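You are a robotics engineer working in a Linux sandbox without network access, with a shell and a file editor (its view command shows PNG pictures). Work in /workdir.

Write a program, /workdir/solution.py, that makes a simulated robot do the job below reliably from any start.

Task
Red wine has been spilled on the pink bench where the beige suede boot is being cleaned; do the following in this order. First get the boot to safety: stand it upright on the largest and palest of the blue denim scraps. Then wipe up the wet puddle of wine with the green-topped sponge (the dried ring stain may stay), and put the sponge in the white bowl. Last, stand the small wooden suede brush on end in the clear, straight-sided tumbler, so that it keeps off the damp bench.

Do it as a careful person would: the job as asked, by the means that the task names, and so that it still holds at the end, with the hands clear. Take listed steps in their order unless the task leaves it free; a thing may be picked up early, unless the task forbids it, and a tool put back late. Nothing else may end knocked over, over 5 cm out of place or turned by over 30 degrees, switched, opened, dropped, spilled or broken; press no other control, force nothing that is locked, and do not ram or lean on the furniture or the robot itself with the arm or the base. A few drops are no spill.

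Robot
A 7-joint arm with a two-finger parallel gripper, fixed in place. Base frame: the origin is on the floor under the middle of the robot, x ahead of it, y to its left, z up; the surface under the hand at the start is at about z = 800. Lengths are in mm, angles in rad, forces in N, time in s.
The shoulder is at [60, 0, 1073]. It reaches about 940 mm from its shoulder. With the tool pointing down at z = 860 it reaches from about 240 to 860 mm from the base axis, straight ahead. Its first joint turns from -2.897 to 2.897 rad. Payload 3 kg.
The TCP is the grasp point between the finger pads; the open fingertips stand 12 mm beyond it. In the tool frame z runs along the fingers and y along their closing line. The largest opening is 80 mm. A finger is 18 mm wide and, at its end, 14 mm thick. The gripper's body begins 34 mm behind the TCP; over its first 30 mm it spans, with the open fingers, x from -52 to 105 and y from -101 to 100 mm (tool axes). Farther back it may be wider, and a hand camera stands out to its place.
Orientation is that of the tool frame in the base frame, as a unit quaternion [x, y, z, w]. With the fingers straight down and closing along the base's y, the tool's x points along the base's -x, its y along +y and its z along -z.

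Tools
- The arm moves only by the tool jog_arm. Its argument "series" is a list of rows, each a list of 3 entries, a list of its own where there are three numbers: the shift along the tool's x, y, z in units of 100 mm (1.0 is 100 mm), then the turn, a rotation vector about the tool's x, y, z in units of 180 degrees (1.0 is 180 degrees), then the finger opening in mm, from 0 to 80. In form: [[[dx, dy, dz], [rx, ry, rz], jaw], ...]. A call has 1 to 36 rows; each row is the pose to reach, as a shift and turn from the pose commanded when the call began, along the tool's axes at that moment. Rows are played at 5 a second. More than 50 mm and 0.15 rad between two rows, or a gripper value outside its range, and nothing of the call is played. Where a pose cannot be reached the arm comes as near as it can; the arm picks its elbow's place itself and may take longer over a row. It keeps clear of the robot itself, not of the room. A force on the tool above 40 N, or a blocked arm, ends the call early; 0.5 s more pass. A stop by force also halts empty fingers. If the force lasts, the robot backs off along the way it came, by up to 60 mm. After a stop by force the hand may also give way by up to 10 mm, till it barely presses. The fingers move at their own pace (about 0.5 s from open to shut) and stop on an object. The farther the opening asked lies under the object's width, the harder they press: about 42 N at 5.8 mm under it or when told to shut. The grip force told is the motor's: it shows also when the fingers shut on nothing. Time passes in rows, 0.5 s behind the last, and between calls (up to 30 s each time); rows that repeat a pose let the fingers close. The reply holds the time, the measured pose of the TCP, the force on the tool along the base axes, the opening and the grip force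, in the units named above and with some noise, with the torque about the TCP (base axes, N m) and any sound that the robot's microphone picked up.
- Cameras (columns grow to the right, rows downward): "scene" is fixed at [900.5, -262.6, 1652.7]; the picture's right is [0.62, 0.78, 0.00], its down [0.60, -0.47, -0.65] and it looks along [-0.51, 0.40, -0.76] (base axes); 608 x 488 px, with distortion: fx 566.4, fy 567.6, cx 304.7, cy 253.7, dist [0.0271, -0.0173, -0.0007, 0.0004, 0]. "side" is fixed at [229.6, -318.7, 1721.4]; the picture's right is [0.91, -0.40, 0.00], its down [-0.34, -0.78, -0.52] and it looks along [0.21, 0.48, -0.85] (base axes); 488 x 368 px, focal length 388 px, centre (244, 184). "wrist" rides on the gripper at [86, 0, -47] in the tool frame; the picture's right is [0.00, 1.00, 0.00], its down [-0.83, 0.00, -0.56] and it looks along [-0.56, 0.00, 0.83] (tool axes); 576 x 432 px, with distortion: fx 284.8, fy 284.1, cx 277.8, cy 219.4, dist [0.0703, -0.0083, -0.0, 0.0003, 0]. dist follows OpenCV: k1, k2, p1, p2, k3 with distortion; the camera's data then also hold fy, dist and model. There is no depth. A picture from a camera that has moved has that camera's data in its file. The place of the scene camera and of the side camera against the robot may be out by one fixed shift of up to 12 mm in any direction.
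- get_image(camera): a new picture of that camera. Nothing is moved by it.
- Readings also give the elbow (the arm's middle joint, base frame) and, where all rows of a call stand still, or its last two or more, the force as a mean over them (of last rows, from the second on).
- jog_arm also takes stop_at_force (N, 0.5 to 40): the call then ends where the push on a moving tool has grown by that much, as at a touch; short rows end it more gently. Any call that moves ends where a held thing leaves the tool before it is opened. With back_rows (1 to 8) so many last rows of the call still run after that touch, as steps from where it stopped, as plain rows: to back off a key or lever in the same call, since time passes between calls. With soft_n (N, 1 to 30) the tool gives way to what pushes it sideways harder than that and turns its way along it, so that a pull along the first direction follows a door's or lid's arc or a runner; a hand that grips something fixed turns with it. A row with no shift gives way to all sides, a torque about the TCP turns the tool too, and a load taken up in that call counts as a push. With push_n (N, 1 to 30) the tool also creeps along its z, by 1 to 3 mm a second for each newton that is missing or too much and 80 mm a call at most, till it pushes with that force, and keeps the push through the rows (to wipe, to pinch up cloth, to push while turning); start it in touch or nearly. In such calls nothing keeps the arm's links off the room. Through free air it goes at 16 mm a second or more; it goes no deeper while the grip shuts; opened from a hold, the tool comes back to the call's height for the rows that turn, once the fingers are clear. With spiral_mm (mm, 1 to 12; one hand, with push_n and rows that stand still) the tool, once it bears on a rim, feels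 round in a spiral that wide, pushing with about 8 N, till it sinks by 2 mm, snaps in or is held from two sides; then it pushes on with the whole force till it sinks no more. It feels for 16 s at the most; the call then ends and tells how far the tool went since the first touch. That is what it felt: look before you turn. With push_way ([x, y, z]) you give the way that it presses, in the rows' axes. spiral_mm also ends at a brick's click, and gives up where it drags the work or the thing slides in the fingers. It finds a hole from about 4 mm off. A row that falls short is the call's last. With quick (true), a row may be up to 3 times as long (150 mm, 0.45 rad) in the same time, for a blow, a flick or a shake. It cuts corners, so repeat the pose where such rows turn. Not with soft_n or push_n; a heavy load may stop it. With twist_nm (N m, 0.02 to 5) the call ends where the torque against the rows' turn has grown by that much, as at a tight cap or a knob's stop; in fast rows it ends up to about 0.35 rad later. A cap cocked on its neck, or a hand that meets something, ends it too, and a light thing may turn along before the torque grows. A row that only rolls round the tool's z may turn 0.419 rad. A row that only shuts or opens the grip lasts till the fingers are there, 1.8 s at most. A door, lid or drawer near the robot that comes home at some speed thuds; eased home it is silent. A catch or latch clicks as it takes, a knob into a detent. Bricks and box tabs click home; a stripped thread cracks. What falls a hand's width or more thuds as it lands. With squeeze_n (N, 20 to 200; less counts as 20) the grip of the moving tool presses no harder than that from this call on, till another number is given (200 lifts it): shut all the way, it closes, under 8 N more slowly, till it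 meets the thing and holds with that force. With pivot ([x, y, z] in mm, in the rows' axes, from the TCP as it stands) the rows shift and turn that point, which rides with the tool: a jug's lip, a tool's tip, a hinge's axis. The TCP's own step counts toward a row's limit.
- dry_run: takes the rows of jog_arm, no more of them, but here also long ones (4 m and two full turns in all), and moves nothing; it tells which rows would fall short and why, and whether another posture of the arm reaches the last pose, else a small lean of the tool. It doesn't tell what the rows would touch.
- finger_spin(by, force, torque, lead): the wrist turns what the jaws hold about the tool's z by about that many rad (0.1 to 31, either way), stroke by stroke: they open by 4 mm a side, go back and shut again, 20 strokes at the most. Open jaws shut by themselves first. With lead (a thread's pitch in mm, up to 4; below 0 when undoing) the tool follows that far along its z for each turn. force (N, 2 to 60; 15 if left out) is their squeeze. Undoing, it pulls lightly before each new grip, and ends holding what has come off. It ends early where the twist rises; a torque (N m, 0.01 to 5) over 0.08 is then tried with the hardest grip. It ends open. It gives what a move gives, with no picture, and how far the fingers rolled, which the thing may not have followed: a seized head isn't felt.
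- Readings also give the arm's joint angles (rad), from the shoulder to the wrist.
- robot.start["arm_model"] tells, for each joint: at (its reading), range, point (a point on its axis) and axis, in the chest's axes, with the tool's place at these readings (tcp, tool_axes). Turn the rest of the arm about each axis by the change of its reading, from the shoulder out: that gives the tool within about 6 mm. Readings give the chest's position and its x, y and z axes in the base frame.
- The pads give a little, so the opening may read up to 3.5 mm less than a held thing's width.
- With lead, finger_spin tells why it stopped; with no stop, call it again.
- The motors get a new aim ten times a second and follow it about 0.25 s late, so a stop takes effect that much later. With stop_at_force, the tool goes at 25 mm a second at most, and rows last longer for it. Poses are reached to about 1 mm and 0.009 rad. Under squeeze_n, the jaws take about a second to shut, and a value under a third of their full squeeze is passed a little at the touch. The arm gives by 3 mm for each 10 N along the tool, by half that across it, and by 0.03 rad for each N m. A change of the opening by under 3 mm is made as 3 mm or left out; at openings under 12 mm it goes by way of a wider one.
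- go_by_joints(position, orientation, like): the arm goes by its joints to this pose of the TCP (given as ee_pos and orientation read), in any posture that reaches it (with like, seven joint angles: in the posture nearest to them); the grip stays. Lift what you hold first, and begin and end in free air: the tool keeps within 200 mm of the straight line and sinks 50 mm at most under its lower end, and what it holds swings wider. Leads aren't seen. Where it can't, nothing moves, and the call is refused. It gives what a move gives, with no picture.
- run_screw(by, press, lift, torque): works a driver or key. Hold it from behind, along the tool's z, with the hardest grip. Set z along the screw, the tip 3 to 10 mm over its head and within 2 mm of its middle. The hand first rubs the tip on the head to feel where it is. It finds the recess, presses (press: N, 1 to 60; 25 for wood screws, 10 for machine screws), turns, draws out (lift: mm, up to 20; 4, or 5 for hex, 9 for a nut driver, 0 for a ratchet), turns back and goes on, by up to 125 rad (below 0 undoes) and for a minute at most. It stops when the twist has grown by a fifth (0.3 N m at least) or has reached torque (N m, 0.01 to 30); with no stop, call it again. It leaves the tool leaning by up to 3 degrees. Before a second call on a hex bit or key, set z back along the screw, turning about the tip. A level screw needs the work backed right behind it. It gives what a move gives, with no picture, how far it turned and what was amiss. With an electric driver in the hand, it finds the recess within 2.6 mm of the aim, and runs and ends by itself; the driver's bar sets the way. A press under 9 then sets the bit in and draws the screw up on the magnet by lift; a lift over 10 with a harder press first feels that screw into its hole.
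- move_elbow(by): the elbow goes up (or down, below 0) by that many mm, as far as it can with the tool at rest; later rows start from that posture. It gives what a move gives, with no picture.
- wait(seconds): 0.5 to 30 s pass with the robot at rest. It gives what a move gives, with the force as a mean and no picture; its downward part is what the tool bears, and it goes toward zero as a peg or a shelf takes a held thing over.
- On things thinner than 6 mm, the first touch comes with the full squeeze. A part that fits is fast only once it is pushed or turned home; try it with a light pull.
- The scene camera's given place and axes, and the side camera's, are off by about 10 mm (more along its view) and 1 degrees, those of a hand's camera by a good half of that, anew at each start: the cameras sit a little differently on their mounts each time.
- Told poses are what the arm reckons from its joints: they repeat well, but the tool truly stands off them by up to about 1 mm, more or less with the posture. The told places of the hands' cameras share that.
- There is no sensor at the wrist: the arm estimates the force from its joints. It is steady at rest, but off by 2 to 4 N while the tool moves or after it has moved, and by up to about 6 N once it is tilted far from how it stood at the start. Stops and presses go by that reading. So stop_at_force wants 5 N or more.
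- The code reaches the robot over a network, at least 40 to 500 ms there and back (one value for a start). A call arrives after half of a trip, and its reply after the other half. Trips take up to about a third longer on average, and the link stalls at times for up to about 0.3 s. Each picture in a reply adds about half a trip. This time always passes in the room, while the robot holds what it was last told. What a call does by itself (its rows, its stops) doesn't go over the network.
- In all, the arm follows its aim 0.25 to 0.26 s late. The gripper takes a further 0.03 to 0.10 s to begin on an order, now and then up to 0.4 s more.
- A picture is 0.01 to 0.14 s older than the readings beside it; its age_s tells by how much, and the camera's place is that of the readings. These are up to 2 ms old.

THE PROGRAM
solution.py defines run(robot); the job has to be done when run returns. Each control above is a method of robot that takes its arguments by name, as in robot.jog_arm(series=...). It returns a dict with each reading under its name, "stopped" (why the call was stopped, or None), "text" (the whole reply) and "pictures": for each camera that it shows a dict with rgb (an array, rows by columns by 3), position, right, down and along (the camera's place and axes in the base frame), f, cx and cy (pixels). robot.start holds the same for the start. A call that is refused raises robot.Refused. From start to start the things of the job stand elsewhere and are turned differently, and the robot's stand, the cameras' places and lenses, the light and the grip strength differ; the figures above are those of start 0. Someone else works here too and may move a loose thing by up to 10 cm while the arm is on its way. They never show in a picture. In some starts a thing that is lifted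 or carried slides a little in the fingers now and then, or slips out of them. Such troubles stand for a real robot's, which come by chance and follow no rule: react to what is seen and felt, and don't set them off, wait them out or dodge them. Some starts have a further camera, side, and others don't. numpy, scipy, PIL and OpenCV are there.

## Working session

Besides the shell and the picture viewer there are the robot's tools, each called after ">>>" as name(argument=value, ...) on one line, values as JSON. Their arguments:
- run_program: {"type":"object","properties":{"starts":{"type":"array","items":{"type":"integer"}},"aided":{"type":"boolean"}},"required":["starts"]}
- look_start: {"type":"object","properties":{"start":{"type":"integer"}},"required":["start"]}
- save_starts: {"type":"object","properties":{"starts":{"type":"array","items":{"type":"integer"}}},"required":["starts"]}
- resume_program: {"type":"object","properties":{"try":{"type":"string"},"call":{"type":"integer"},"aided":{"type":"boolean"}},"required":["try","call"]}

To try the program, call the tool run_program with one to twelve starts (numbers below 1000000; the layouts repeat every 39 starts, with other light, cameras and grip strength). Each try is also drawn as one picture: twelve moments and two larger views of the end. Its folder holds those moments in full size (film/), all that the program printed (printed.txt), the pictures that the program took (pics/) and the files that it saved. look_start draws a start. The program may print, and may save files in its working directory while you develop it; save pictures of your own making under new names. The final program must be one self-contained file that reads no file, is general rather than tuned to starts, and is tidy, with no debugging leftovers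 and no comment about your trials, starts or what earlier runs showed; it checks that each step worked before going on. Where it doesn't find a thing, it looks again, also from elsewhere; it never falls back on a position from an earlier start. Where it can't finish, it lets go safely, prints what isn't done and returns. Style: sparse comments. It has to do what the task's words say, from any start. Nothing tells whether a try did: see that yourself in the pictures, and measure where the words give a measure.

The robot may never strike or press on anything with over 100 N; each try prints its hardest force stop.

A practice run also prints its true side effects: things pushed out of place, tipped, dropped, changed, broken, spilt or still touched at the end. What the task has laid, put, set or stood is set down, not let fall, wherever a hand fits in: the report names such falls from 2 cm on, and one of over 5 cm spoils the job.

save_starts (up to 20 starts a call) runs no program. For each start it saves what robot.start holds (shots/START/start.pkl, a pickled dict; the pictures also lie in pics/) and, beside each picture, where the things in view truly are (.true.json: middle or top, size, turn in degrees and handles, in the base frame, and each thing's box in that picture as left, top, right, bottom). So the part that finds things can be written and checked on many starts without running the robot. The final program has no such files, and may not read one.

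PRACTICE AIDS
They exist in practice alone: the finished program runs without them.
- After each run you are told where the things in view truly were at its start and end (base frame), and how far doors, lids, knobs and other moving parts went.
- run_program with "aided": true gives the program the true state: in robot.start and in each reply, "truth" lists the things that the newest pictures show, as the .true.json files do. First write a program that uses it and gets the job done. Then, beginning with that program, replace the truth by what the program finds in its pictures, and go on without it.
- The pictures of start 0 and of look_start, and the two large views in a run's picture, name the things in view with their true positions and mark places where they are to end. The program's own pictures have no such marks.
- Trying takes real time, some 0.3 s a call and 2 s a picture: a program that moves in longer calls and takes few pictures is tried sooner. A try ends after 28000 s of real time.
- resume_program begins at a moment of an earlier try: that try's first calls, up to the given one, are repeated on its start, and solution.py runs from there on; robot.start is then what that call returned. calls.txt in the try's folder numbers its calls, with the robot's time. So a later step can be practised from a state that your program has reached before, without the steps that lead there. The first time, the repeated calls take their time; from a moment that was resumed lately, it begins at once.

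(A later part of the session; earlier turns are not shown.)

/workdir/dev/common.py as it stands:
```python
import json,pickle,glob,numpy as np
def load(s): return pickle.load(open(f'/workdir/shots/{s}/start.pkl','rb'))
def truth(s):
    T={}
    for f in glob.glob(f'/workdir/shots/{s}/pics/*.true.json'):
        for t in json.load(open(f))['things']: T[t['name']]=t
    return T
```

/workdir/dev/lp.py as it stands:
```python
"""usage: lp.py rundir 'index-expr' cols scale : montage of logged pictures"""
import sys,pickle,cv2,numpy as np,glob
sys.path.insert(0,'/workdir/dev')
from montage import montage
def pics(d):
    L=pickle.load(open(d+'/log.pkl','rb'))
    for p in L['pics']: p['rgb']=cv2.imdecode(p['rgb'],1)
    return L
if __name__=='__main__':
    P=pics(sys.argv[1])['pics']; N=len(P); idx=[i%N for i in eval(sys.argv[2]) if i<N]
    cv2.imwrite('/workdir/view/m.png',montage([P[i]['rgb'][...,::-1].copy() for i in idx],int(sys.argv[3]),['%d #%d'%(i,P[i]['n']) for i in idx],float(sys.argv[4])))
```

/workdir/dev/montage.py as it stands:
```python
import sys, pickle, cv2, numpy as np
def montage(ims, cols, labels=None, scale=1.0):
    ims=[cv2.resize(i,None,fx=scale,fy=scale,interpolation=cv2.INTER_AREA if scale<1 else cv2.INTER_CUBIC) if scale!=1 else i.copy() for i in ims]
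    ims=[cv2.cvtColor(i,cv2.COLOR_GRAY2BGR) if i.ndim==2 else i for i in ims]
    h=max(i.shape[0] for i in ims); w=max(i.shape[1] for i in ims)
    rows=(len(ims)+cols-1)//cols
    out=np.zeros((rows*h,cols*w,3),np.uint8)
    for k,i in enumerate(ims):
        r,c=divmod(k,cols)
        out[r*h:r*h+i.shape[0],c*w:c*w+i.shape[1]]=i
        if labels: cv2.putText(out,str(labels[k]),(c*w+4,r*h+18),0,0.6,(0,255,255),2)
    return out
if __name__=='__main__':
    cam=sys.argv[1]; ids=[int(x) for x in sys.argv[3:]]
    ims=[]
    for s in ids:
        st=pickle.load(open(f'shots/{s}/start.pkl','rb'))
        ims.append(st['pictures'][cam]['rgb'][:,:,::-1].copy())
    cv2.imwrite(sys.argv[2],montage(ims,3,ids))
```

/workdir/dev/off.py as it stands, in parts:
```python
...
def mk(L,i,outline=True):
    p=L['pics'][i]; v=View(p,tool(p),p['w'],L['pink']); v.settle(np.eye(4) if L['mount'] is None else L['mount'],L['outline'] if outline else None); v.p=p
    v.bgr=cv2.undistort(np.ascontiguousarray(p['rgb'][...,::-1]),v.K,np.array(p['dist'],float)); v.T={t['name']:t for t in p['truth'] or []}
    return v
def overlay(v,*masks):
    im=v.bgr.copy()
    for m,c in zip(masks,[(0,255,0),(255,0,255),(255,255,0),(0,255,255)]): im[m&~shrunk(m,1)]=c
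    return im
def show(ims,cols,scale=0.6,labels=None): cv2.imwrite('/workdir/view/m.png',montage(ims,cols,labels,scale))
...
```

```bash
cd /workdir && python3 dev/sum.py 018_start115 018_start108 | cut -c1-130
```

```text
== 018_start108 layout 30  360.8 
   39.9 !! stand_boot Trouble stopped in row 5: the held thing left the tool; the commanded pose is now the measured one
   60.0 spot boot False <577.8 391.0 800.0 -0.0 -0.0 -140.3> err [-0.2  0. ] yaw 0 m 0.92
   63.4 boot_stands False
   114.0    choose 720 evals 321 cost 3.25 strain 13.20 0 0 False cpu 7.2
   154.8 spot bowl False <138.6 784.7 800.0 0.0 0.0 -0.0> err [ 82.6 -13.3] yaw  m 0.14
   154.8 watch bowl inf
   154.8 spot bowl False <138.6 784.7 800.0 0.0 0.0 -0.0> err [ 82.6 -13.3] yaw  m 0.15
   154.8 spot bowl False <138.6 784.7 800.0 0.0 0.0 -0.0> err [ 82.6 -13.3] yaw  m 0.15
   154.8 spot bowl False <138.6 784.7 800.0 0.0 0.0 -0.0> err [ 82.6 -13.3] yaw  m 0.15
   163.4 spot bowl False <138.6 784.7 800.0 0.0 0.0 -0.0> err [ 82.6 -13.3] yaw  m 0.14
   166.1 spot bowl True <644.1 572.7 800.0 0.0 0.0 -0.0> err [ 588.1 -225.3] yaw  m 0.73
   166.1 !! bowl_sponge NoWay there is no clear way for the arm
   221.7 sponge_in_bowl False
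   250.2   #119 jog 2 [ 56 796 990] h89 t0 F [0.8, -0.9, -1.4] w 69.80 0.10  out of reach, approached as far as the arm can=row 2 
   277.4 !! stand_brush Trouble stopped in row 11: the held thing left the tool; the commanded pose is now the measured one
   295.9 brush_in_tumbler False
== 018_start115 layout 37  479.6 
   59.0    choose 720 evals 391 cost 33.78 strain 2.48 0 0 False cpu 7.8
   82.5 look_for_wine 415
   82.5    choose 720 evals 424 cost 28.88 strain 5.16 0 0 False cpu 8.4
   108.3 look_for_wine 193 cpu 2.4
   108.3 !! wipe NoWay there is no clear way for the arm
   157.4 !! wipe Trouble stopped in row 2: the held thing left the tool; the commanded pose is now the measured one
   188.2 !! wipe NoWay there is no clear way for the arm
   230.0 !! wipe NoWay there is no clear way for the arm
   270.9    choose 720 evals 584 cost 61.08 strain 8.16 0 0 False cpu 10.5
   285.4 carry cpu 10.6
   296.3 look_for_wine 51 cpu 3.6
   296.3 !! wipe NoWay there is no clear way for the arm
   339.6    choose 720 evals 505 cost 57.70 strain 8.60 0 90 False cpu 9.6
   385.5 !! reach_over NoWay there is no clear way for the arm
   396.5 !! stand_brush NoWay there is no clear way for the arm
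   419.6 brush_in_tumbler False
   426.6 watch brush 66.81
```

```bash
cd /workdir && grep "" runs/018_start115/trace.txt | awk '$1>44 && $1<365' | grep "choose\|look_for\|!!\|jog 3[0-9]\|check_hold" | cut -c1-140 | head -40; cat > dev/t2.py <<'E'
exec(open('/workdir/dev/off.py').read())
ims=[];lab=[]
L=pics('runs/018_start108')
for i in (25,29,30):
    v=mk(L,i); ims.append(overlay(v,v.colours['white']&v.seen)); lab.append('108 %d'%i)
L=pics('runs/018_start115')
print([(i,p['t'],p['held']) for i,p in enumerate(L['pics']) if p['held']])
I=[i for i,p in enumerate(L['pics']) if p['held']=='sponge']
for i in (1,I[0],I[1],I[-3],I[-2]):
    v=mk(L,i); ims.append(v.bgr); lab.append('115 %d'%i)
show(ims,4,0.66,lab)
E
python3 dev/t2.py
```

```text
  46.3    choose 54 evals 5 cost 2.60 strain 0.39 <0.0 0.0 24.0 0.0 179.1 18.0> 0 cpu 0.0
  59.0 check_hold sponge off [ 2.  3. -1.] tilt None w 33.40 <0.2 0.5 24.4 -0.3 -180.0 0.0> cpu 0.0
  59.0    choose 720 evals 391 cost 33.78 strain 2.48 0 0 False cpu 7.8
  71.4 check_hold sponge off [-1.  5. -1.] tilt None w 33.40 <0.2 0.5 24.4 -0.3 -180.0 0.0> cpu 0.0
  79.2   #46 jog 30 [415  66 819] h104 t0 F [1.9, 0.4, 4.9] w 33.40 9.50 q [ 0.4  0.1 -0.2  2.8  0.1  0.2 -1.7] 
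  80.2 check_hold sponge off [-2.  5.  2.] tilt None w 33.40 <0.2 0.5 24.4 -0.3 -180.0 0.0> cpu 0.0
  80.2    choose 336 evals 39 cost -0.55 strain 1.78 -110.20 0 False cpu 0.3
  82.5 check_hold sponge off [-1.  4. -2.] tilt None w 33.40 <0.2 0.5 24.4 -0.3 -180.0 0.0> cpu 0.0
  82.5 look_for_wine 415 cpu 0.4
  82.5    choose 720 evals 424 cost 28.88 strain 5.16 0 0 False cpu 8.4
  94.8 check_hold sponge off [-3.  4. -0.] tilt None w 33.40 <0.2 0.5 24.4 -0.3 -180.0 0.0> cpu 0.0
 102.7   #52 jog 30 [389  60 817] h119 t0 F [3.0, 3.3, 3.7] w 33.40 9.40 q [ 0.5  0.  -0.3  2.9  0.1  0.2 -2. ] 
 103.7 check_hold sponge off [-1.  4.  3.] tilt None w 33.40 <0.2 0.5 24.4 -0.3 -180.0 0.0> cpu 0.0
 103.7    choose 336 evals 179 cost -0.28 strain 4.47 -56.00 0 False cpu 2.3
 108.3 check_hold sponge off [-2.  4. -0.] tilt None w 33.40 <0.2 0.5 24.4 -0.3 -180.0 0.0> cpu 0.0
 108.3 look_for_wine 193 cpu 2.4
 108.3 !! carry NoWay there is no clear way for the arm
 108.3 !! wipe NoWay there is no clear way for the arm
 121.3    choose 1980 evals 37 cost 2.81 strain 2.19 0 0 False cpu 0.6
 127.0 check_hold sponge off [3. 3. 1.] tilt None w 33.40 <0.2 0.5 24.4 -0.3 -180.0 0.0> cpu 0.0
 142.1    choose 54 evals 2 cost 0.00 strain 0.10 <0.0 0.0 24.0 0.0 180.0 0.0> 0 cpu 0.0
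 157.4 !! wipe Trouble stopped in row 2: the held thing left the tool; the commanded pose is now the measured one
 158.2    choose 1980 evals 1 cost 0.57 strain 0.00 0 0 False cpu 0.0
 159.5 check_hold sponge off [ 3.  3. -2.] tilt None w 33.40 <0.9 0.2 25.9 0.3 -179.8 -0.0> cpu 0.0
 174.4    choose 54 evals 2 cost 0.00 strain 0.10 <0.0 0.0 24.0 0.0 180.0 0.0> 0 cpu 0.0
 188.2 check_hold sponge off [ 3.  3. -2.] tilt None w 33.10 <0.2 0.3 25.6 -0.2 179.9 -0.0> cpu 0.0
 188.2 !! carry NoWay there is no clear way for the arm
 188.2 !! wipe NoWay there is no clear way for the arm
 201.1    choose 1980 evals 1 cost 0.55 strain 0.00 0 0 False cpu 0.0
 202.4 check_hold sponge off [ 2.  3. -2.] tilt None w 33.10 <0.2 0.3 25.6 -0.2 179.9 -0.0> cpu 0.0
 217.5    choose 54 evals 2 cost 0.00 strain 0.10 <0.0 0.0 24.0 0.0 180.0 0.0> 0 cpu 0.0
 230.0 check_hold sponge off [ 2.  4. -1.] tilt None w 33.40 <-0.2 -0.8 24.5 0.5 179.8 0.0> cpu 0.0
 230.0 !! carry NoWay there is no clear way for the arm
 230.0 !! wipe NoWay there is no clear way for the arm
 242.2    choose 1980 evals 1 cost 0.55 strain 0.00 0 0 False cpu 0.0
 243.5 check_hold sponge off [ 3.  4. -1.] tilt None w 33.40 <-0.2 -0.8 24.5 0.5 179.8 0.0> cpu 0.0
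 258.5    choose 54 evals 2 cost 0.00 strain 0.10 <0.0 0.0 24.0 0.0 180.0 0.0> 0 cpu 0.0
 270.9 check_hold sponge off [ 3.  5. -1.] tilt None w 33.40 <0.5 -0.4 25.1 0.1 -179.9 -0.0> cpu 0.0
 270.9    choose 720 evals 584 cost 61.08 strain 8.16 0 0 False cpu 10.5
 285.4 check_hold sponge off [-2.  5. -2.] tilt None w 33.40 <0.5 -0.4 25.1 0.1 -179.9 -0.0> cpu 0.0
[(15, 82.5, 'sponge'), (16, 108.3, 'sponge'), (41, 296.3, 'sponge'), (48, 366.6, 'sponge'), (49, 372.8, 'sponge'), (55, 399.6, 'brush'), (66, 435.8, 'brush'), (67, 444.6, 'brush'), (68, 444.6, 'brush'), (69, 447.8, 'brush'), (70, 453.0, 'brush')]
```

View /workdir/view/m.png

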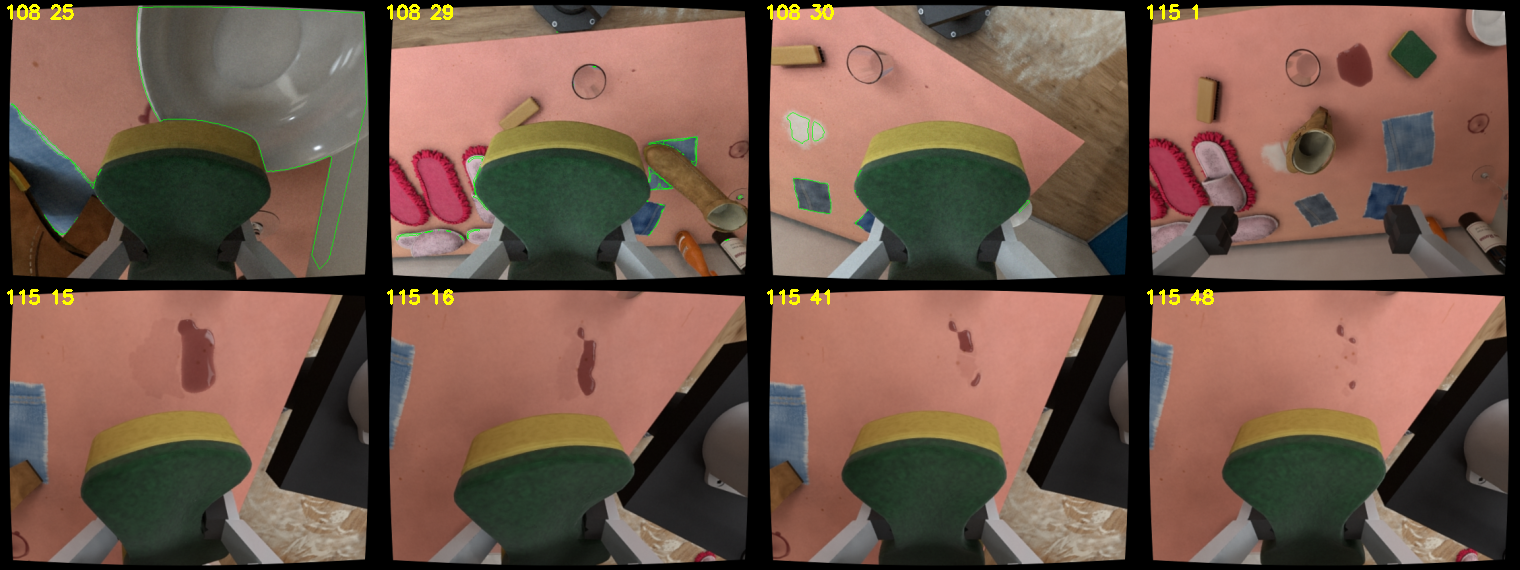

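```bash
cd /workdir && wc -l src/*.py && cat src/d_job.py
```

```text
  203 src/a_geometry.py
  400 src/b_vision.py
  184 src/c_arm.py
  526 src/d_job.py
   90 src/z_dev.py
 1403 total

# ---------------------------------------------------------------- the job

class Worker:
    """Sees, takes, carries and sets down the things on the bench."""

    def __init__(self, robot):
        self.robot, self.arm = robot, Arm(robot)
        self.boot = Thing("boot", "tan", boot_shape(), yaws=24, sweep=2 * np.pi, good=0.6)
        self.bowl = Thing("bowl", "white", turned(35, 75, 61), Flat((74, 74), 74, 60), yaws=1)
        self.sponge, self.brush, self.tumbler = Sponge(), Brush(), Tumbler()
        self.things = [self.boot, self.sponge, self.bowl, self.brush, self.tumbler]
        self.scrap = self.wine = self.wet = self.outline = None
        self.mount, self.clutter, self.pink, self.middle = np.eye(4), np.zeros((0, 3)), PINK, self.arm.q[0]
        self.held = self.hold = self.taken_from = self.opening = None

    def picture(self):
        view = View(self.robot.get_image(camera="wrist")["pictures"]["wrist"], self.arm.pose, self.arm.width, self.pink)
        view.settle(self.mount, self.outline)
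        return view

    def picture_from(self, T):
        q = self.arm.chain.posture(T)
        if self.arm.chain.room(q, [T], self.obstacles()) > 4:
            self.arm.swing(T, q)
        return self.picture()

    def wide_views(self, offsets):
        return (self.picture_from(hand((*(SHOULDER + 380 * unit(self.middle + offset)), 1260), self.middle + offset, -0.15))
                for offset in offsets)

    def views_around(self, place, turns):
        """Pictures from near above; a held thing is kept to one side of the place."""
        centre = SHOULDER + unit(bearing(place)) * np.clip(radius(place) - 40, 340, 600)
        for turn in turns:
            aside = (50, np.copysign(130, -turn), 40) if self.held else (50, 0, 0)
            yield self.picture_from(frame((*centre, FREE_AIR), (0, 0, bearing(place) + turn)) @ hand(aside, 0, -0.45))

    def sights(self, views, thing=None):
        """The pictures, each with the part of it that no other thing covers."""
        others = [other for other in self.things if other not in (thing, self.tumbler) and other.pose is not None]
        if thing is self.tumbler:
            others = [other for other in others if other in (self.boot, self.held)]
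        sights = []
        for view in views:
            covered = np.zeros_like(view.seen)
            for other in others:
                if other is self.held:
                    covered |= grown(view.shadow(other.body.pieces, view.tool @ self.hold), 14)
                else:
                    covered |= grown(view.shadow(other.body.pieces, other.pose), 3)
            sights.append((view, view.seen & ~covered))
        return sights

    def spot(self, thing, views, within=None):
        """Bring a thing's pose up to date; False where the pictures don't show it."""
        sights = self.sights(views, thing)
        if thing.pose is not None:
            T = thing.fit(sights, thing.pose)
            if thing.match(sights, T) > thing.good and thing.shift(T, thing.pose) < 25:
                thing.pose = T
                return True
        T, match = thing.search(sights, Grid(thing.pose[:2, 3], within, 4.0) if within else Grid(SHOULDER, REACH, 5.0))
        if match > thing.good:
            thing.pose = T
        return match > thing.good

    def watch(self, thing):
        """Look once, for it and for anything else that was moved; how far it is from where it was."""
        view, before = self.picture(), thing.pose
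        for other in self.things:
            if other not in (thing, self.held) and other.loose:
                sights = self.sights([view], other)
                if other.shown(*sights[0], other.pose) > 0.7 and other.match(sights, other.pose) < 0.3:
                    self.spot(other, [view], 260)
        return thing.shift(before, thing.pose) if self.spot(thing, [view], 260) else np.inf

    def find(self, thing):
        """Look for it from one place after another."""
        if thing.pose is not None:
            thing.tumble()
        near = () if thing.pose is None else self.views_around(thing.pose[:2, 3], (0, 1.3, -1.3))
        views = []
        for view in itertools.chain(near, self.wide_views((0, 0.6, 1.2, -0.6, -1.2))):
            views.append(view)
            if self.spot(thing, views[-3:]):
                return
        raise Trouble(f"the {thing.name} is not to be seen")

    def survey(self):
        """Learn the bench, the hand camera's true place, and where everything is."""
        grid = Grid(SHOULDER, 800, 10.0)
        starts = [View(picture) for picture in self.robot.start["pictures"].values()]
        places = grid.places(tally([(view, view.open) for view in starts], "bench", grid)[0] > 0.5)
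        if (radius(places) < 800).any():
            self.middle = bearing(places[radius(places) < 800].mean(0))
        views = []
        for offsets, turns in (((-0.65, 0, 0.65), (-1.3, 0, 1.3, 2.6)), ((1.2, 0.3, -0.3, -1.2), (-0.7, 0.7, 2.0))):
            views += self.wide_views(offsets)
            self.pink = np.median([view.pink for view in views], 0)
            self.settle(views)
            self.scrap = find_scrap(self.sights(views))
            views += self.views_around(self.scrap.place if self.scrap else SHOULDER + 650 * unit(self.middle), turns)
            self.mount, marks = calibrate(views)
            self.settle(views)
            found = [self.spot(thing, views) for thing in self.things]
            sights = self.sights(views)
            self.scrap, self.wine = find_scrap(sights), find_puddle(sights)
            if all(found) and self.scrap and self.wine is not None and marks > 100:
                break
        if not self.scrap or self.wine is None:
            raise Trouble("the scrap or the puddle is not to be seen")
        for thing in self.things:
            if thing.pose is None:
                self.find(thing)
        clutter = find_clutter(self.sights(views))
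        self.clutter, self.wet = clutter[cKDTree(self.wine).query(clutter[:, :2])[0] > 25], self.wine

    def settle(self, views):
        self.outline = bench_outline(views)
        for view in views:
            view.settle(self.mount, self.outline)

    def inland(self, place):
        return cv2.pointPolygonTest(self.outline.astype(np.float32), tuple(place[:2]), True)

    def obstacles(self, *skipped):
        return cKDTree(np.vstack([self.clutter] + [apply(thing.pose, thing.body.points) for thing in self.things
                                                   if thing not in (*skipped, self.held) and thing.pose is not None]))

    def clearance(self, poses, obstacles, jaw):
        """The least gap that the hand, and what it holds, keeps along the poses."""
        fingers, rest = hand_points(round(jaw))
        points = np.vstack([fingers, rest] + ([apply(self.hold, self.held.body.points[::3])] if self.held else []))
        least = AMPLE
        for T in poses:
            least = min(least, apply(T, rest)[:, 2].min() - BENCH + 10,
                        obstacles.query(apply(T, points), distance_upper_bound=least)[0].min())
            if least < 4:
                break
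        return least

    def take(self, thing, grips, jaw, hover, shut):
        """Grip it by the best of the (cost, tool pose in its frame) pairs, watching it on the way in."""
        arm = self.arm
        for _ in range(6):
            grip = self.reach_over(thing, grips, jaw, hover)
            moved = self.watch(thing)
            if moved < 20:
                arm.move(raised(thing.pose @ grip, 40))
                moved = self.watch(thing)
            if moved < 10:
                seen_at = thing.pose
                if arm.touch(seen_at @ grip, 10) < 4 and self.watch(thing) < 18:
                    arm.grip(shut)
                    thing.pose = self.taken_from = seen_at
                    self.held, self.hold, self.opening = thing, inv(arm.pose) @ seen_at, jaw
                    return
                arm.move(raised(arm.pose, 60))
                moved = np.inf
            if moved == np.inf:
                grips = [(cost + 2 * (other is grip), other) for cost, other in grips]
                self.find(thing)
        raise Trouble(f"the {thing.name} could not be reached")

    def reach_over(self, thing, grips, jaw, hover):
        arm, obstacles, options = self.arm, self.obstacles(thing), []
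        for cost, grip in grips:
            T = thing.pose @ grip
            cost += worry(self.clearance([raised(T, height) for height in (0, 30, 60, 100, 150)], obstacles, jaw))
            options += [(cost + abs(swivel), (grip, swivel, [overhead(T), at_least(raised(T, hover), TALLEST + 20), T]))
                        for swivel in (0, 0.5, -0.5)]

        def strain(option):
            _, swivel, way = option
            q = arm.chain.posture(way[0], swivel)
            return worry(arm.chain.room(q, through(way, 70), obstacles)) + (q is not None and 0.1 * abs(q - arm.q)[6])

        grip, swivel, way = choose(options, strain)
        above = raised(way[-1], hover)
        distance, angle = apart(arm.pose, above)
        arm.jaw = float(jaw)
        if distance > 150 or angle > 0.5 or self.clearance(glide(arm.pose, above), self.obstacles(), jaw) < 15:
            arm.swing(way[0], arm.chain.posture(way[0], swivel))
            arm.move(way[1], above)
        else:
            arm.move(above)
        return grip

    def lift(self, height):
        self.arm.move(raised(self.arm.pose, height), step=15)
        self.check_hold()

    def carry(self, goals, target=None):
        """Go to the start of the best of the (cost, poses) pairs by a low, clear route; its poses."""
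        arm, options, hold = self.arm, [], self.hold
        everything, others = self.obstacles(), self.obstacles(target)
        for cost, way in goals:
            cost += worry(self.clearance(through([way[0], *way], 30), others, arm.width))
            spin = abs(wrap(heading_of(way[0]) - heading_of(arm.pose)))
            climb = way[0][2, 3] - arm.pose[2, 3]
            lifts = [0, 35, 70, 115, 180] + [lift - climb for lift in (15, 70) if lift < climb - 40]
            for lift, bulge, long_way in itertools.product(lifts, (0, 90, -90), (False, True)):
                effort = max(lift / 50, lift / 200) + abs(bulge) / 120 + 0.3 * abs(2 * np.pi * long_way - spin)
                options.append((cost + effort, (way, lift, bulge, long_way)))

        def route(way, lift, bulge, long_way):
            z = max(arm.pose[2, 3], way[0][2, 3]) + lift
            A, B = at_least(arm.pose, z), at_least(way[0], z)
            return glide(arm.pose, A, 32) + glide(A, B, 32, bulge, long_way) + glide(B, way[0], 32)

        def strain(option):
            poses = route(*option)
            cost = worry(self.clearance(poses[2:-1], everything, arm.width))
            cost += np.mean([max(110 - self.inland((T @ hold)[:, 3]), 0) for T in poses]) / 40
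            return cost if cost == np.inf else cost + worry(
                arm.chain.room(arm.q, poses[::2] + through([poses[-1], *option[0]], 70), others))

        option = choose(options, strain)
        arm.follow(route(*option))
        self.check_hold()
        return [T @ hold @ inv(self.hold) for T in option[0]]

    def bring(self, goals, target):
        """Carry to a target that is seen to be where it was; the poses from there on."""
        blind = []
        for _ in range(5):
            way = self.carry([(cost + 3 * sum(apart(poses[0], T)[0] < 90 for T in blind), poses)
                              for cost, poses in goals()], target)
            before, moved = target.pose, self.watch(target)
            distance, angle = apart(self.arm.pose, way[0])
            if moved < 12 and distance < 20 and angle < 0.15:
                return [frame((target.pose - before)[:3, 3]) @ T for T in way[1:]]
            if moved == np.inf:
                blind.append(way[0])
                self.find(target)
        raise Trouble(f"the {target.name} could not be reached")

    def still_held(self):
        if self.held and (self.arm.width < 4 or self.arm.squeeze < 2.5):
            T = self.arm.pose @ self.hold
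            self.held.tumble()
            self.held.pose, self.held = on_bench(T[:2, 3], heading_of(T)), None
        return bool(self.held)

    def check_hold(self):
        """See how the held thing sits in the fingers now."""
        thing = self.held
        if not self.still_held():
            raise Trouble(f"the {thing.name} slipped out of the fingers")
        if thing is self.brush:
            hold = thing.seat(self.picture(), self.hold)
            if thing.shift(hold, self.hold) > 6:
                self.hold = hold

    def lower(self, goal):
        """Go down till the held thing rests on something; how far above the goal that is."""
        short = self.arm.touch(goal, 6)
        return short if short < 14 else self.arm.touch(goal, 7)

    def release(self, jaw):
        self.held.pose, self.held = self.arm.pose @ self.hold, None
        self.arm.grip(jaw)

    def free_places(self):
        """Roomy, dry places on the bench for the held thing, and the place that it came from."""
        here, grid = (self.arm.pose @ self.hold)[:2, 3], Grid(SHOULDER, 660, 60.0)
        taken = cKDTree(np.vstack([self.obstacles().data[:, :2], self.wet]))
        places = [(6, self.taken_from[:2, 3])]
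        for xy in grid.places(np.ones((grid.size,) * 2)):
            if 400 < radius(xy) < 660 and self.inland(xy) > 120:
                places.append((norm(xy - here) / 200 + max(220 - taken.query(xy)[0], 0) / 30, xy))
        poses = [(cost, on_bench(xy, heading_of(self.taken_from)) @ inv(self.hold)) for cost, xy in places]
        return [(cost, [raised(T, 40), T]) for cost, T in poses]

    def let_go(self):
        """Set down what is still in the fingers, and take the hand up."""
        arm = self.arm
        if self.still_held():
            try:
                arm.play(glide(arm.pose, raised(arm.pose, 20)))
                self.lower(raised(self.carry(self.free_places())[-1], -8))
            except Trouble:
                if self.still_held():
                    height = apply(arm.pose @ self.hold, self.held.body.points)[:, 2].min() - BENCH
                    arm.play(glide(arm.pose, raised(arm.pose, -height - 5), 12), stop_at_force=7)
            if self.still_held():
                thing = self.held
                self.release(self.opening)
                thing.pose = on_bench(thing.pose[:2, 3], heading_of(thing.pose))
        arm.rise()
        arm.grip(80)

    def achieve(self, step, done):
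        """Try a step till it is seen to be done, looking the bench over after each mishap."""
        reason = "it does not stay so"
        for _ in range(10):
            try:
                step()
            except (Trouble, self.robot.Refused) as trouble:
                reason = trouble
                self.let_go()
                views = list(self.wide_views((-0.65, 0, 0.65)))
                for thing in self.things:
                    if thing.loose:
                        self.spot(thing, views)
            if done():
                return
        raise Trouble(reason)


class Job(Worker):
    def stand_boot(self):
        arm, wall = self.arm, frame((-7, 0, 168), (0, -0.075, 0))
        self.take(self.boot, [(4 * abs(tilt), wall @ hand((0, 0, 0), side, tilt))
                              for side in (np.pi / 2, -np.pi / 2) for tilt in (0, 0.25, -0.25)], 52, 115, 0)
        self.lift(44)
        way = self.carry(self.boot_places())
        arm.move(way[1], step=10)
        self.lower(raised(way[-1], -8))
        self.release(52)
        self.boot.pose = on_bench(self.boot.pose[:2, 3], heading_of(self.boot.pose))
        arm.play(glide(arm.pose, raised(arm.pose, 65)))

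    def boot_places(self):
        """Poses across the scrap's corners that leave the hand room at the sponge, the puddle and the bowl."""
        diagonal = np.arctan2(*self.scrap.face.half[::-1])
        sites = np.array([self.sponge.place[:2], self.wine.mean(0), self.bowl.place[:2]])
        points, goals = self.boot.body.points, []
        for yaw, aside in itertools.product(np.radians(np.arange(0, 360, 15)), ((0, 0), (0, 12), (0, -12), (12, 0), (-12, 0))):
            askew = abs(np.arcsin(abs(np.sin(yaw))) - diagonal)
            P = self.scrap.pose @ frame(turn=(0, 0, yaw)) @ frame((*aside, 2))
            gaps = norm(apply(P, points)[:, None, :2] - sites, axis=2) + np.maximum(60 - points[:, 2:], 0)
            crowding = (np.maximum((130, 170, 125) - gaps.min(0), 0) / 25) ** 2
            goals.append((6 * askew + norm(aside) / 8 + crowding.sum(),
                          [raised(P @ inv(self.hold), height) for height in (42, 35, 0)]))
        return sorted(goals, key=lambda goal: goal[0])[:40]

    def boot_stands(self):
        views = list(self.views_around(self.scrap.place, (1.3, -1.3)))
        for thing in (self.boot, self.scrap):
            if not self.spot(thing, views, 300):
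                self.find(thing)
        return norm((self.boot.place - self.scrap.place)[:2]) < 25

    def take_sponge(self):
        grips = [(6 * abs(tilt) + 10 * abs(roll), frame((0, 0, 24), (roll, 0, 0)) @ hand((0, 0, 0), side, tilt))
                 for side in (0, np.pi) for tilt in (0, -0.3, 0.2) for roll in (0, 0.2, -0.2)]
        self.take(self.sponge, grips, 80, 130, 32)
        # The pads square the sponge to themselves.
        self.hold = frame(turn=(-np.arcsin(self.hold[1, 2]), 0, 0)) @ self.hold
        self.lift(25)

    def wipe(self):
        arm = self.arm
        self.take_sponge()
        for press in ((3, 6), (4, 7), (6, 8), (8, 8)):
            way = self.carry(self.strokes())[1:]
            fingertips = apply(way[0], hand_points(round(arm.width))[0])[:, 2].min() - BENCH
            way = [raised(T, -min(depth, fingertips - 4)) for T, depth in zip(way, np.linspace(*press, len(way)))]
            arm.move(way[0], step=10)
            arm.follow(through(way, 22))
            self.lift(28)
            self.look_for_wine()
            if len(self.wet) < 8:
                break
        if not self.bench_dry():
            raise Trouble("some wine stays on the bench")

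    def strokes(self):
        """For each heading, strokes along the fingers' closing line over the clear patch that covers most wine."""
        obstacles, goals = self.obstacles(), []
        stops = lattice(np.arange(-36, 37, 12), np.arange(-48, 49, 16), [0])[:, :, 0]
        spans = list(itertools.combinations_with_replacement(range(7), 2))
        wet = np.c_[self.wet, np.full(len(self.wet), BENCH)][::len(self.wet) // 200 + 1]
        for yaw in np.radians(np.arange(0, 360, 15)):
            site = on_bench(self.wet.mean(0), yaw)
            local, patches = apply(inv(site), wet)[:, :2], []
            worries = np.array([[worry(self.clearance([site @ frame(stop) @ inv(self.hold)], obstacles, self.arm.width))
                                 for stop in lane] for lane in stops])
            for (a, b), (c, d) in itertools.product(spans, spans):
                if d - c > 1:
                    cover = np.minimum(local - stops[a, c, :2], stops[b, d, :2] - local) + (42, 24)
                    cost = 60 * np.clip(1 - cover.min(1) / 14, 0, 1).mean() + 0.05 * (b - a) + 0.3 * abs(d - c - 4)
                    patches.append((cost + worries[a:b + 1, c:d + 1].max(), cost, a, b, c, d))
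            _, cost, a, b, c, d = min(patches)
            way = [site @ frame(stops[lane, end]) @ inv(self.hold) for lane in {a, b} for end in (c, d) * 4]
            goals.append((cost, [raised(way[0], 25), *way]))
        return goals

    def look_for_wine(self):
        """Keep as wet what still looks so, or does not show from anywhere."""
        centre, grid = self.wine.mean(0), Grid(self.wine.mean(0), 130, 2.0)
        puddle = cKDTree(self.wine).query(grid.places(np.ones((grid.size,) * 2)))[0].reshape(grid.size, -1) < 8
        views, headings = [], heading_of(self.arm.pose) + np.arange(8) * np.pi / 4
        for _ in range(3):
            self.carry([(0, [hand((*(centre + 80 * unit(heading)), 970), heading, -0.3)]) for heading in headings])
            headings = headings[np.abs(wrap(headings - heading_of(self.arm.pose))) > 1]
            views.append(self.picture())
            hits, looks = tally(self.sights(views), "wine", grid)
            self.wet = grid.places(puddle & ((hits > 0.5) | (looks < 0.5)))
            if (puddle & (looks < 0.5)).sum() < 5:
                break

    def bench_dry(self):
        return len(self.wet) < 0.03 * len(self.wine)

    def bowl_sponge(self):
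        if self.held is not self.sponge:
            self.take_sponge()
        goal = self.bring(self.bowl_places, self.bowl)[-1]
        self.arm.move(raised(goal, 20), step=20)
        self.lower(raised(goal, -4))
        self.release(70)
        self.arm.move(raised(self.arm.pose, 130))

    def bowl_places(self):
        """Poses in the bowl, best with the hand's bulk on the near side: clear glass may stand beyond."""
        across, goals = np.r_[unit(bearing(self.bowl.place) - np.pi / 2), 0], []
        for yaw, lean in itertools.product(np.radians(np.arange(0, 360, 30)), (0, 0.15, 0.3)):
            T = frame(self.bowl.pose[:3, 3] + (0, 0, 34), lean * across) @ frame((0, 0, -16), (0, 0, yaw)) @ inv(self.hold)
            outreach = radius(apply(T, hand_points(32)[1])).max()
            goals.append((8 * lean + max(outreach - 800, 0) / 25, [raised(T, 70), T]))
        return goals

    def sponge_in_bowl(self):
        views = list(self.views_around(self.bowl.place, (0.7, -0.7)))
        if not self.spot(self.bowl, views, 260):
            self.find(self.bowl)
        shares = []
        for view in views:
            inside = shrunk(view.shadow(self.bowl.face.pieces, self.bowl.pose), 3) & view.seen
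            inside &= ~view.shadow(self.boot.body.pieces, self.boot.pose)
            shares.append((inside & (view.colours["green"] | view.colours["tan"])).sum() / max(inside.sum(), 500))
        self.sponge.loose = max(shares) < 0.15
        return not self.sponge.loose

    def take_brush(self):
        """Grip it aslant at one end; where there is no room for that, in the middle, to lay it elsewhere."""
        ends = [frame((0, 0, -3 * self.brush.tumbled), (0, 0, yaw)) for yaw in (0, np.pi)]
        try:
            self.take(self.brush, [(6 * abs(slant - 0.72), end @ hand((49, 0, 20), 0, -slant))
                                   for end in ends for slant in (0.82, 0.72, 0.6, 0.5, 0.4, 0.3)], 62, 110, 0)
        except NoWay:
            self.take(self.brush, [(abs(x) / 30 + 3 * abs(tilt), end @ hand((x, 0, 25), 0, tilt))
                                   for end in ends for x in (0, 30, -30) for tilt in (0, -0.3, 0.2)], 56, 110, 0)
            raise
        if self.brush.tumbled:
            self.brush.tumble(33.0 if self.arm.width < 34.2 else 40.0)
        self.lift(25)

    def stand_brush(self):
        arm = self.arm
        self.take_brush()
        for _ in range(4):
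            above, goal = self.bring(self.tumbler_places, self.tumbler)
            arm.move(above, step=25)
            hold = self.hold
            self.check_hold()
            goal = goal @ hold @ inv(self.hold)
            if apart(goal, above)[1] > 0.15:
                continue
            arm.move(raised(goal, 118), raised(goal, 104), step=25)
            if arm.touch(raised(goal, 52), 7) < 4 and self.tumbler.surrounds(self.picture()):
                self.lower(raised(goal, -self.over_rim(goal)))
                if arm.pose[2, 3] < goal[2, 3] + 14:
                    self.release(56)
                    arm.move(raised(arm.pose, 40) @ frame((0, 0, -20)), step=15)
                    return
            arm.move(raised(goal, 118), step=20)
        raise Trouble("the brush does not go into the tumbler")

    def over_rim(self, T):
        """How far the hand can sink from this pose before the fingers come near the tumbler's rim."""
        return apply(T, hand_points(40)[0])[:, 2].min() - BENCH - self.tumbler.HEIGHT - 5

    def tumbler_places(self):
        """Poses with the brush's free end down: aside, where the rim shows against bare bench; above it; in it."""
        upright = frame((0, 0, 68), (0, -np.pi / 2 * np.sign(inv(self.hold)[0, 3]), 0)) @ frame(-self.brush.body.centre)
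        rim, others, goals = apply(self.tumbler.pose, self.tumbler.face.centre), self.obstacles(self.tumbler), []
        for yaw, side in itertools.product(np.radians(np.arange(0, 360, 15)), (88, -88)):
            T = on_bench(self.tumbler.pose[:2, 3], yaw) @ upright @ inv(self.hold)
            T = raised(T, max(-self.over_rim(T), 0))
            look = raised(T, 125) @ frame((0, side, 0), (0, np.arccos(-T[2, 2]) - 0.25, 0))
            ray = rim - apply(look, CAMERA)
            behind = rim + ray * (BENCH - rim[2]) / ray[2]
            cost = max(60 - self.inland(behind), 0) / 15 + max(50 - others.query(behind)[0], 0) / 30
            goals.append((cost, [look, raised(T, 118), T]))
        return goals

    def brush_in_tumbler(self):
        views = list(self.views_around(self.tumbler.place, (1.0, -1.0)))
        if not self.spot(self.tumbler, views, 260):
            self.find(self.tumbler)
        axis, shares = apply(self.tumbler.pose, np.linspace((0, 0, 70), (0, 0, 120), 20)), []
        for view in views:
            pixels = np.round(view.project(axis)).T[::-1]
            brush = grown(view.colours["tan"] | view.colours["dark"], 2) & view.open
            shares.append(ndimage.map_coordinates(brush, pixels, order=0).mean())
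        self.brush.loose = min(shares) < 0.6
        if not self.brush.loose:
            self.brush.pose = self.tumbler.pose @ frame((0, 0, 68), (0, np.pi / 2, 0)) @ frame(-self.brush.body.centre)
        return not self.brush.loose


def run(robot):
    job = Job(robot)
    steps = [("the boot is not on the pale denim scrap", job.stand_boot, job.boot_stands),
             ("the wine is not wiped up", job.wipe, job.bench_dry),
             ("the sponge is not in the bowl", job.bowl_sponge, job.sponge_in_bowl),
             ("the brush is not in the tumbler", job.stand_brush, job.brush_in_tumbler)]
    undone = [step[0] for step in steps]
    try:
        job.survey()
        for text, step, done in steps:
            job.achieve(step, done)
            undone.remove(text)
        for text, step, done in steps[:-1]:
            undone.append(text)
            if not done():
                job.achieve(step, done)
            undone.remove(text)
    except (Trouble, robot.Refused) as trouble:
        print(f"Not done ({trouble}): {'; '.join(undone)}.")
        with contextlib.suppress(Trouble, robot.Refused):
            job.let_go()
```

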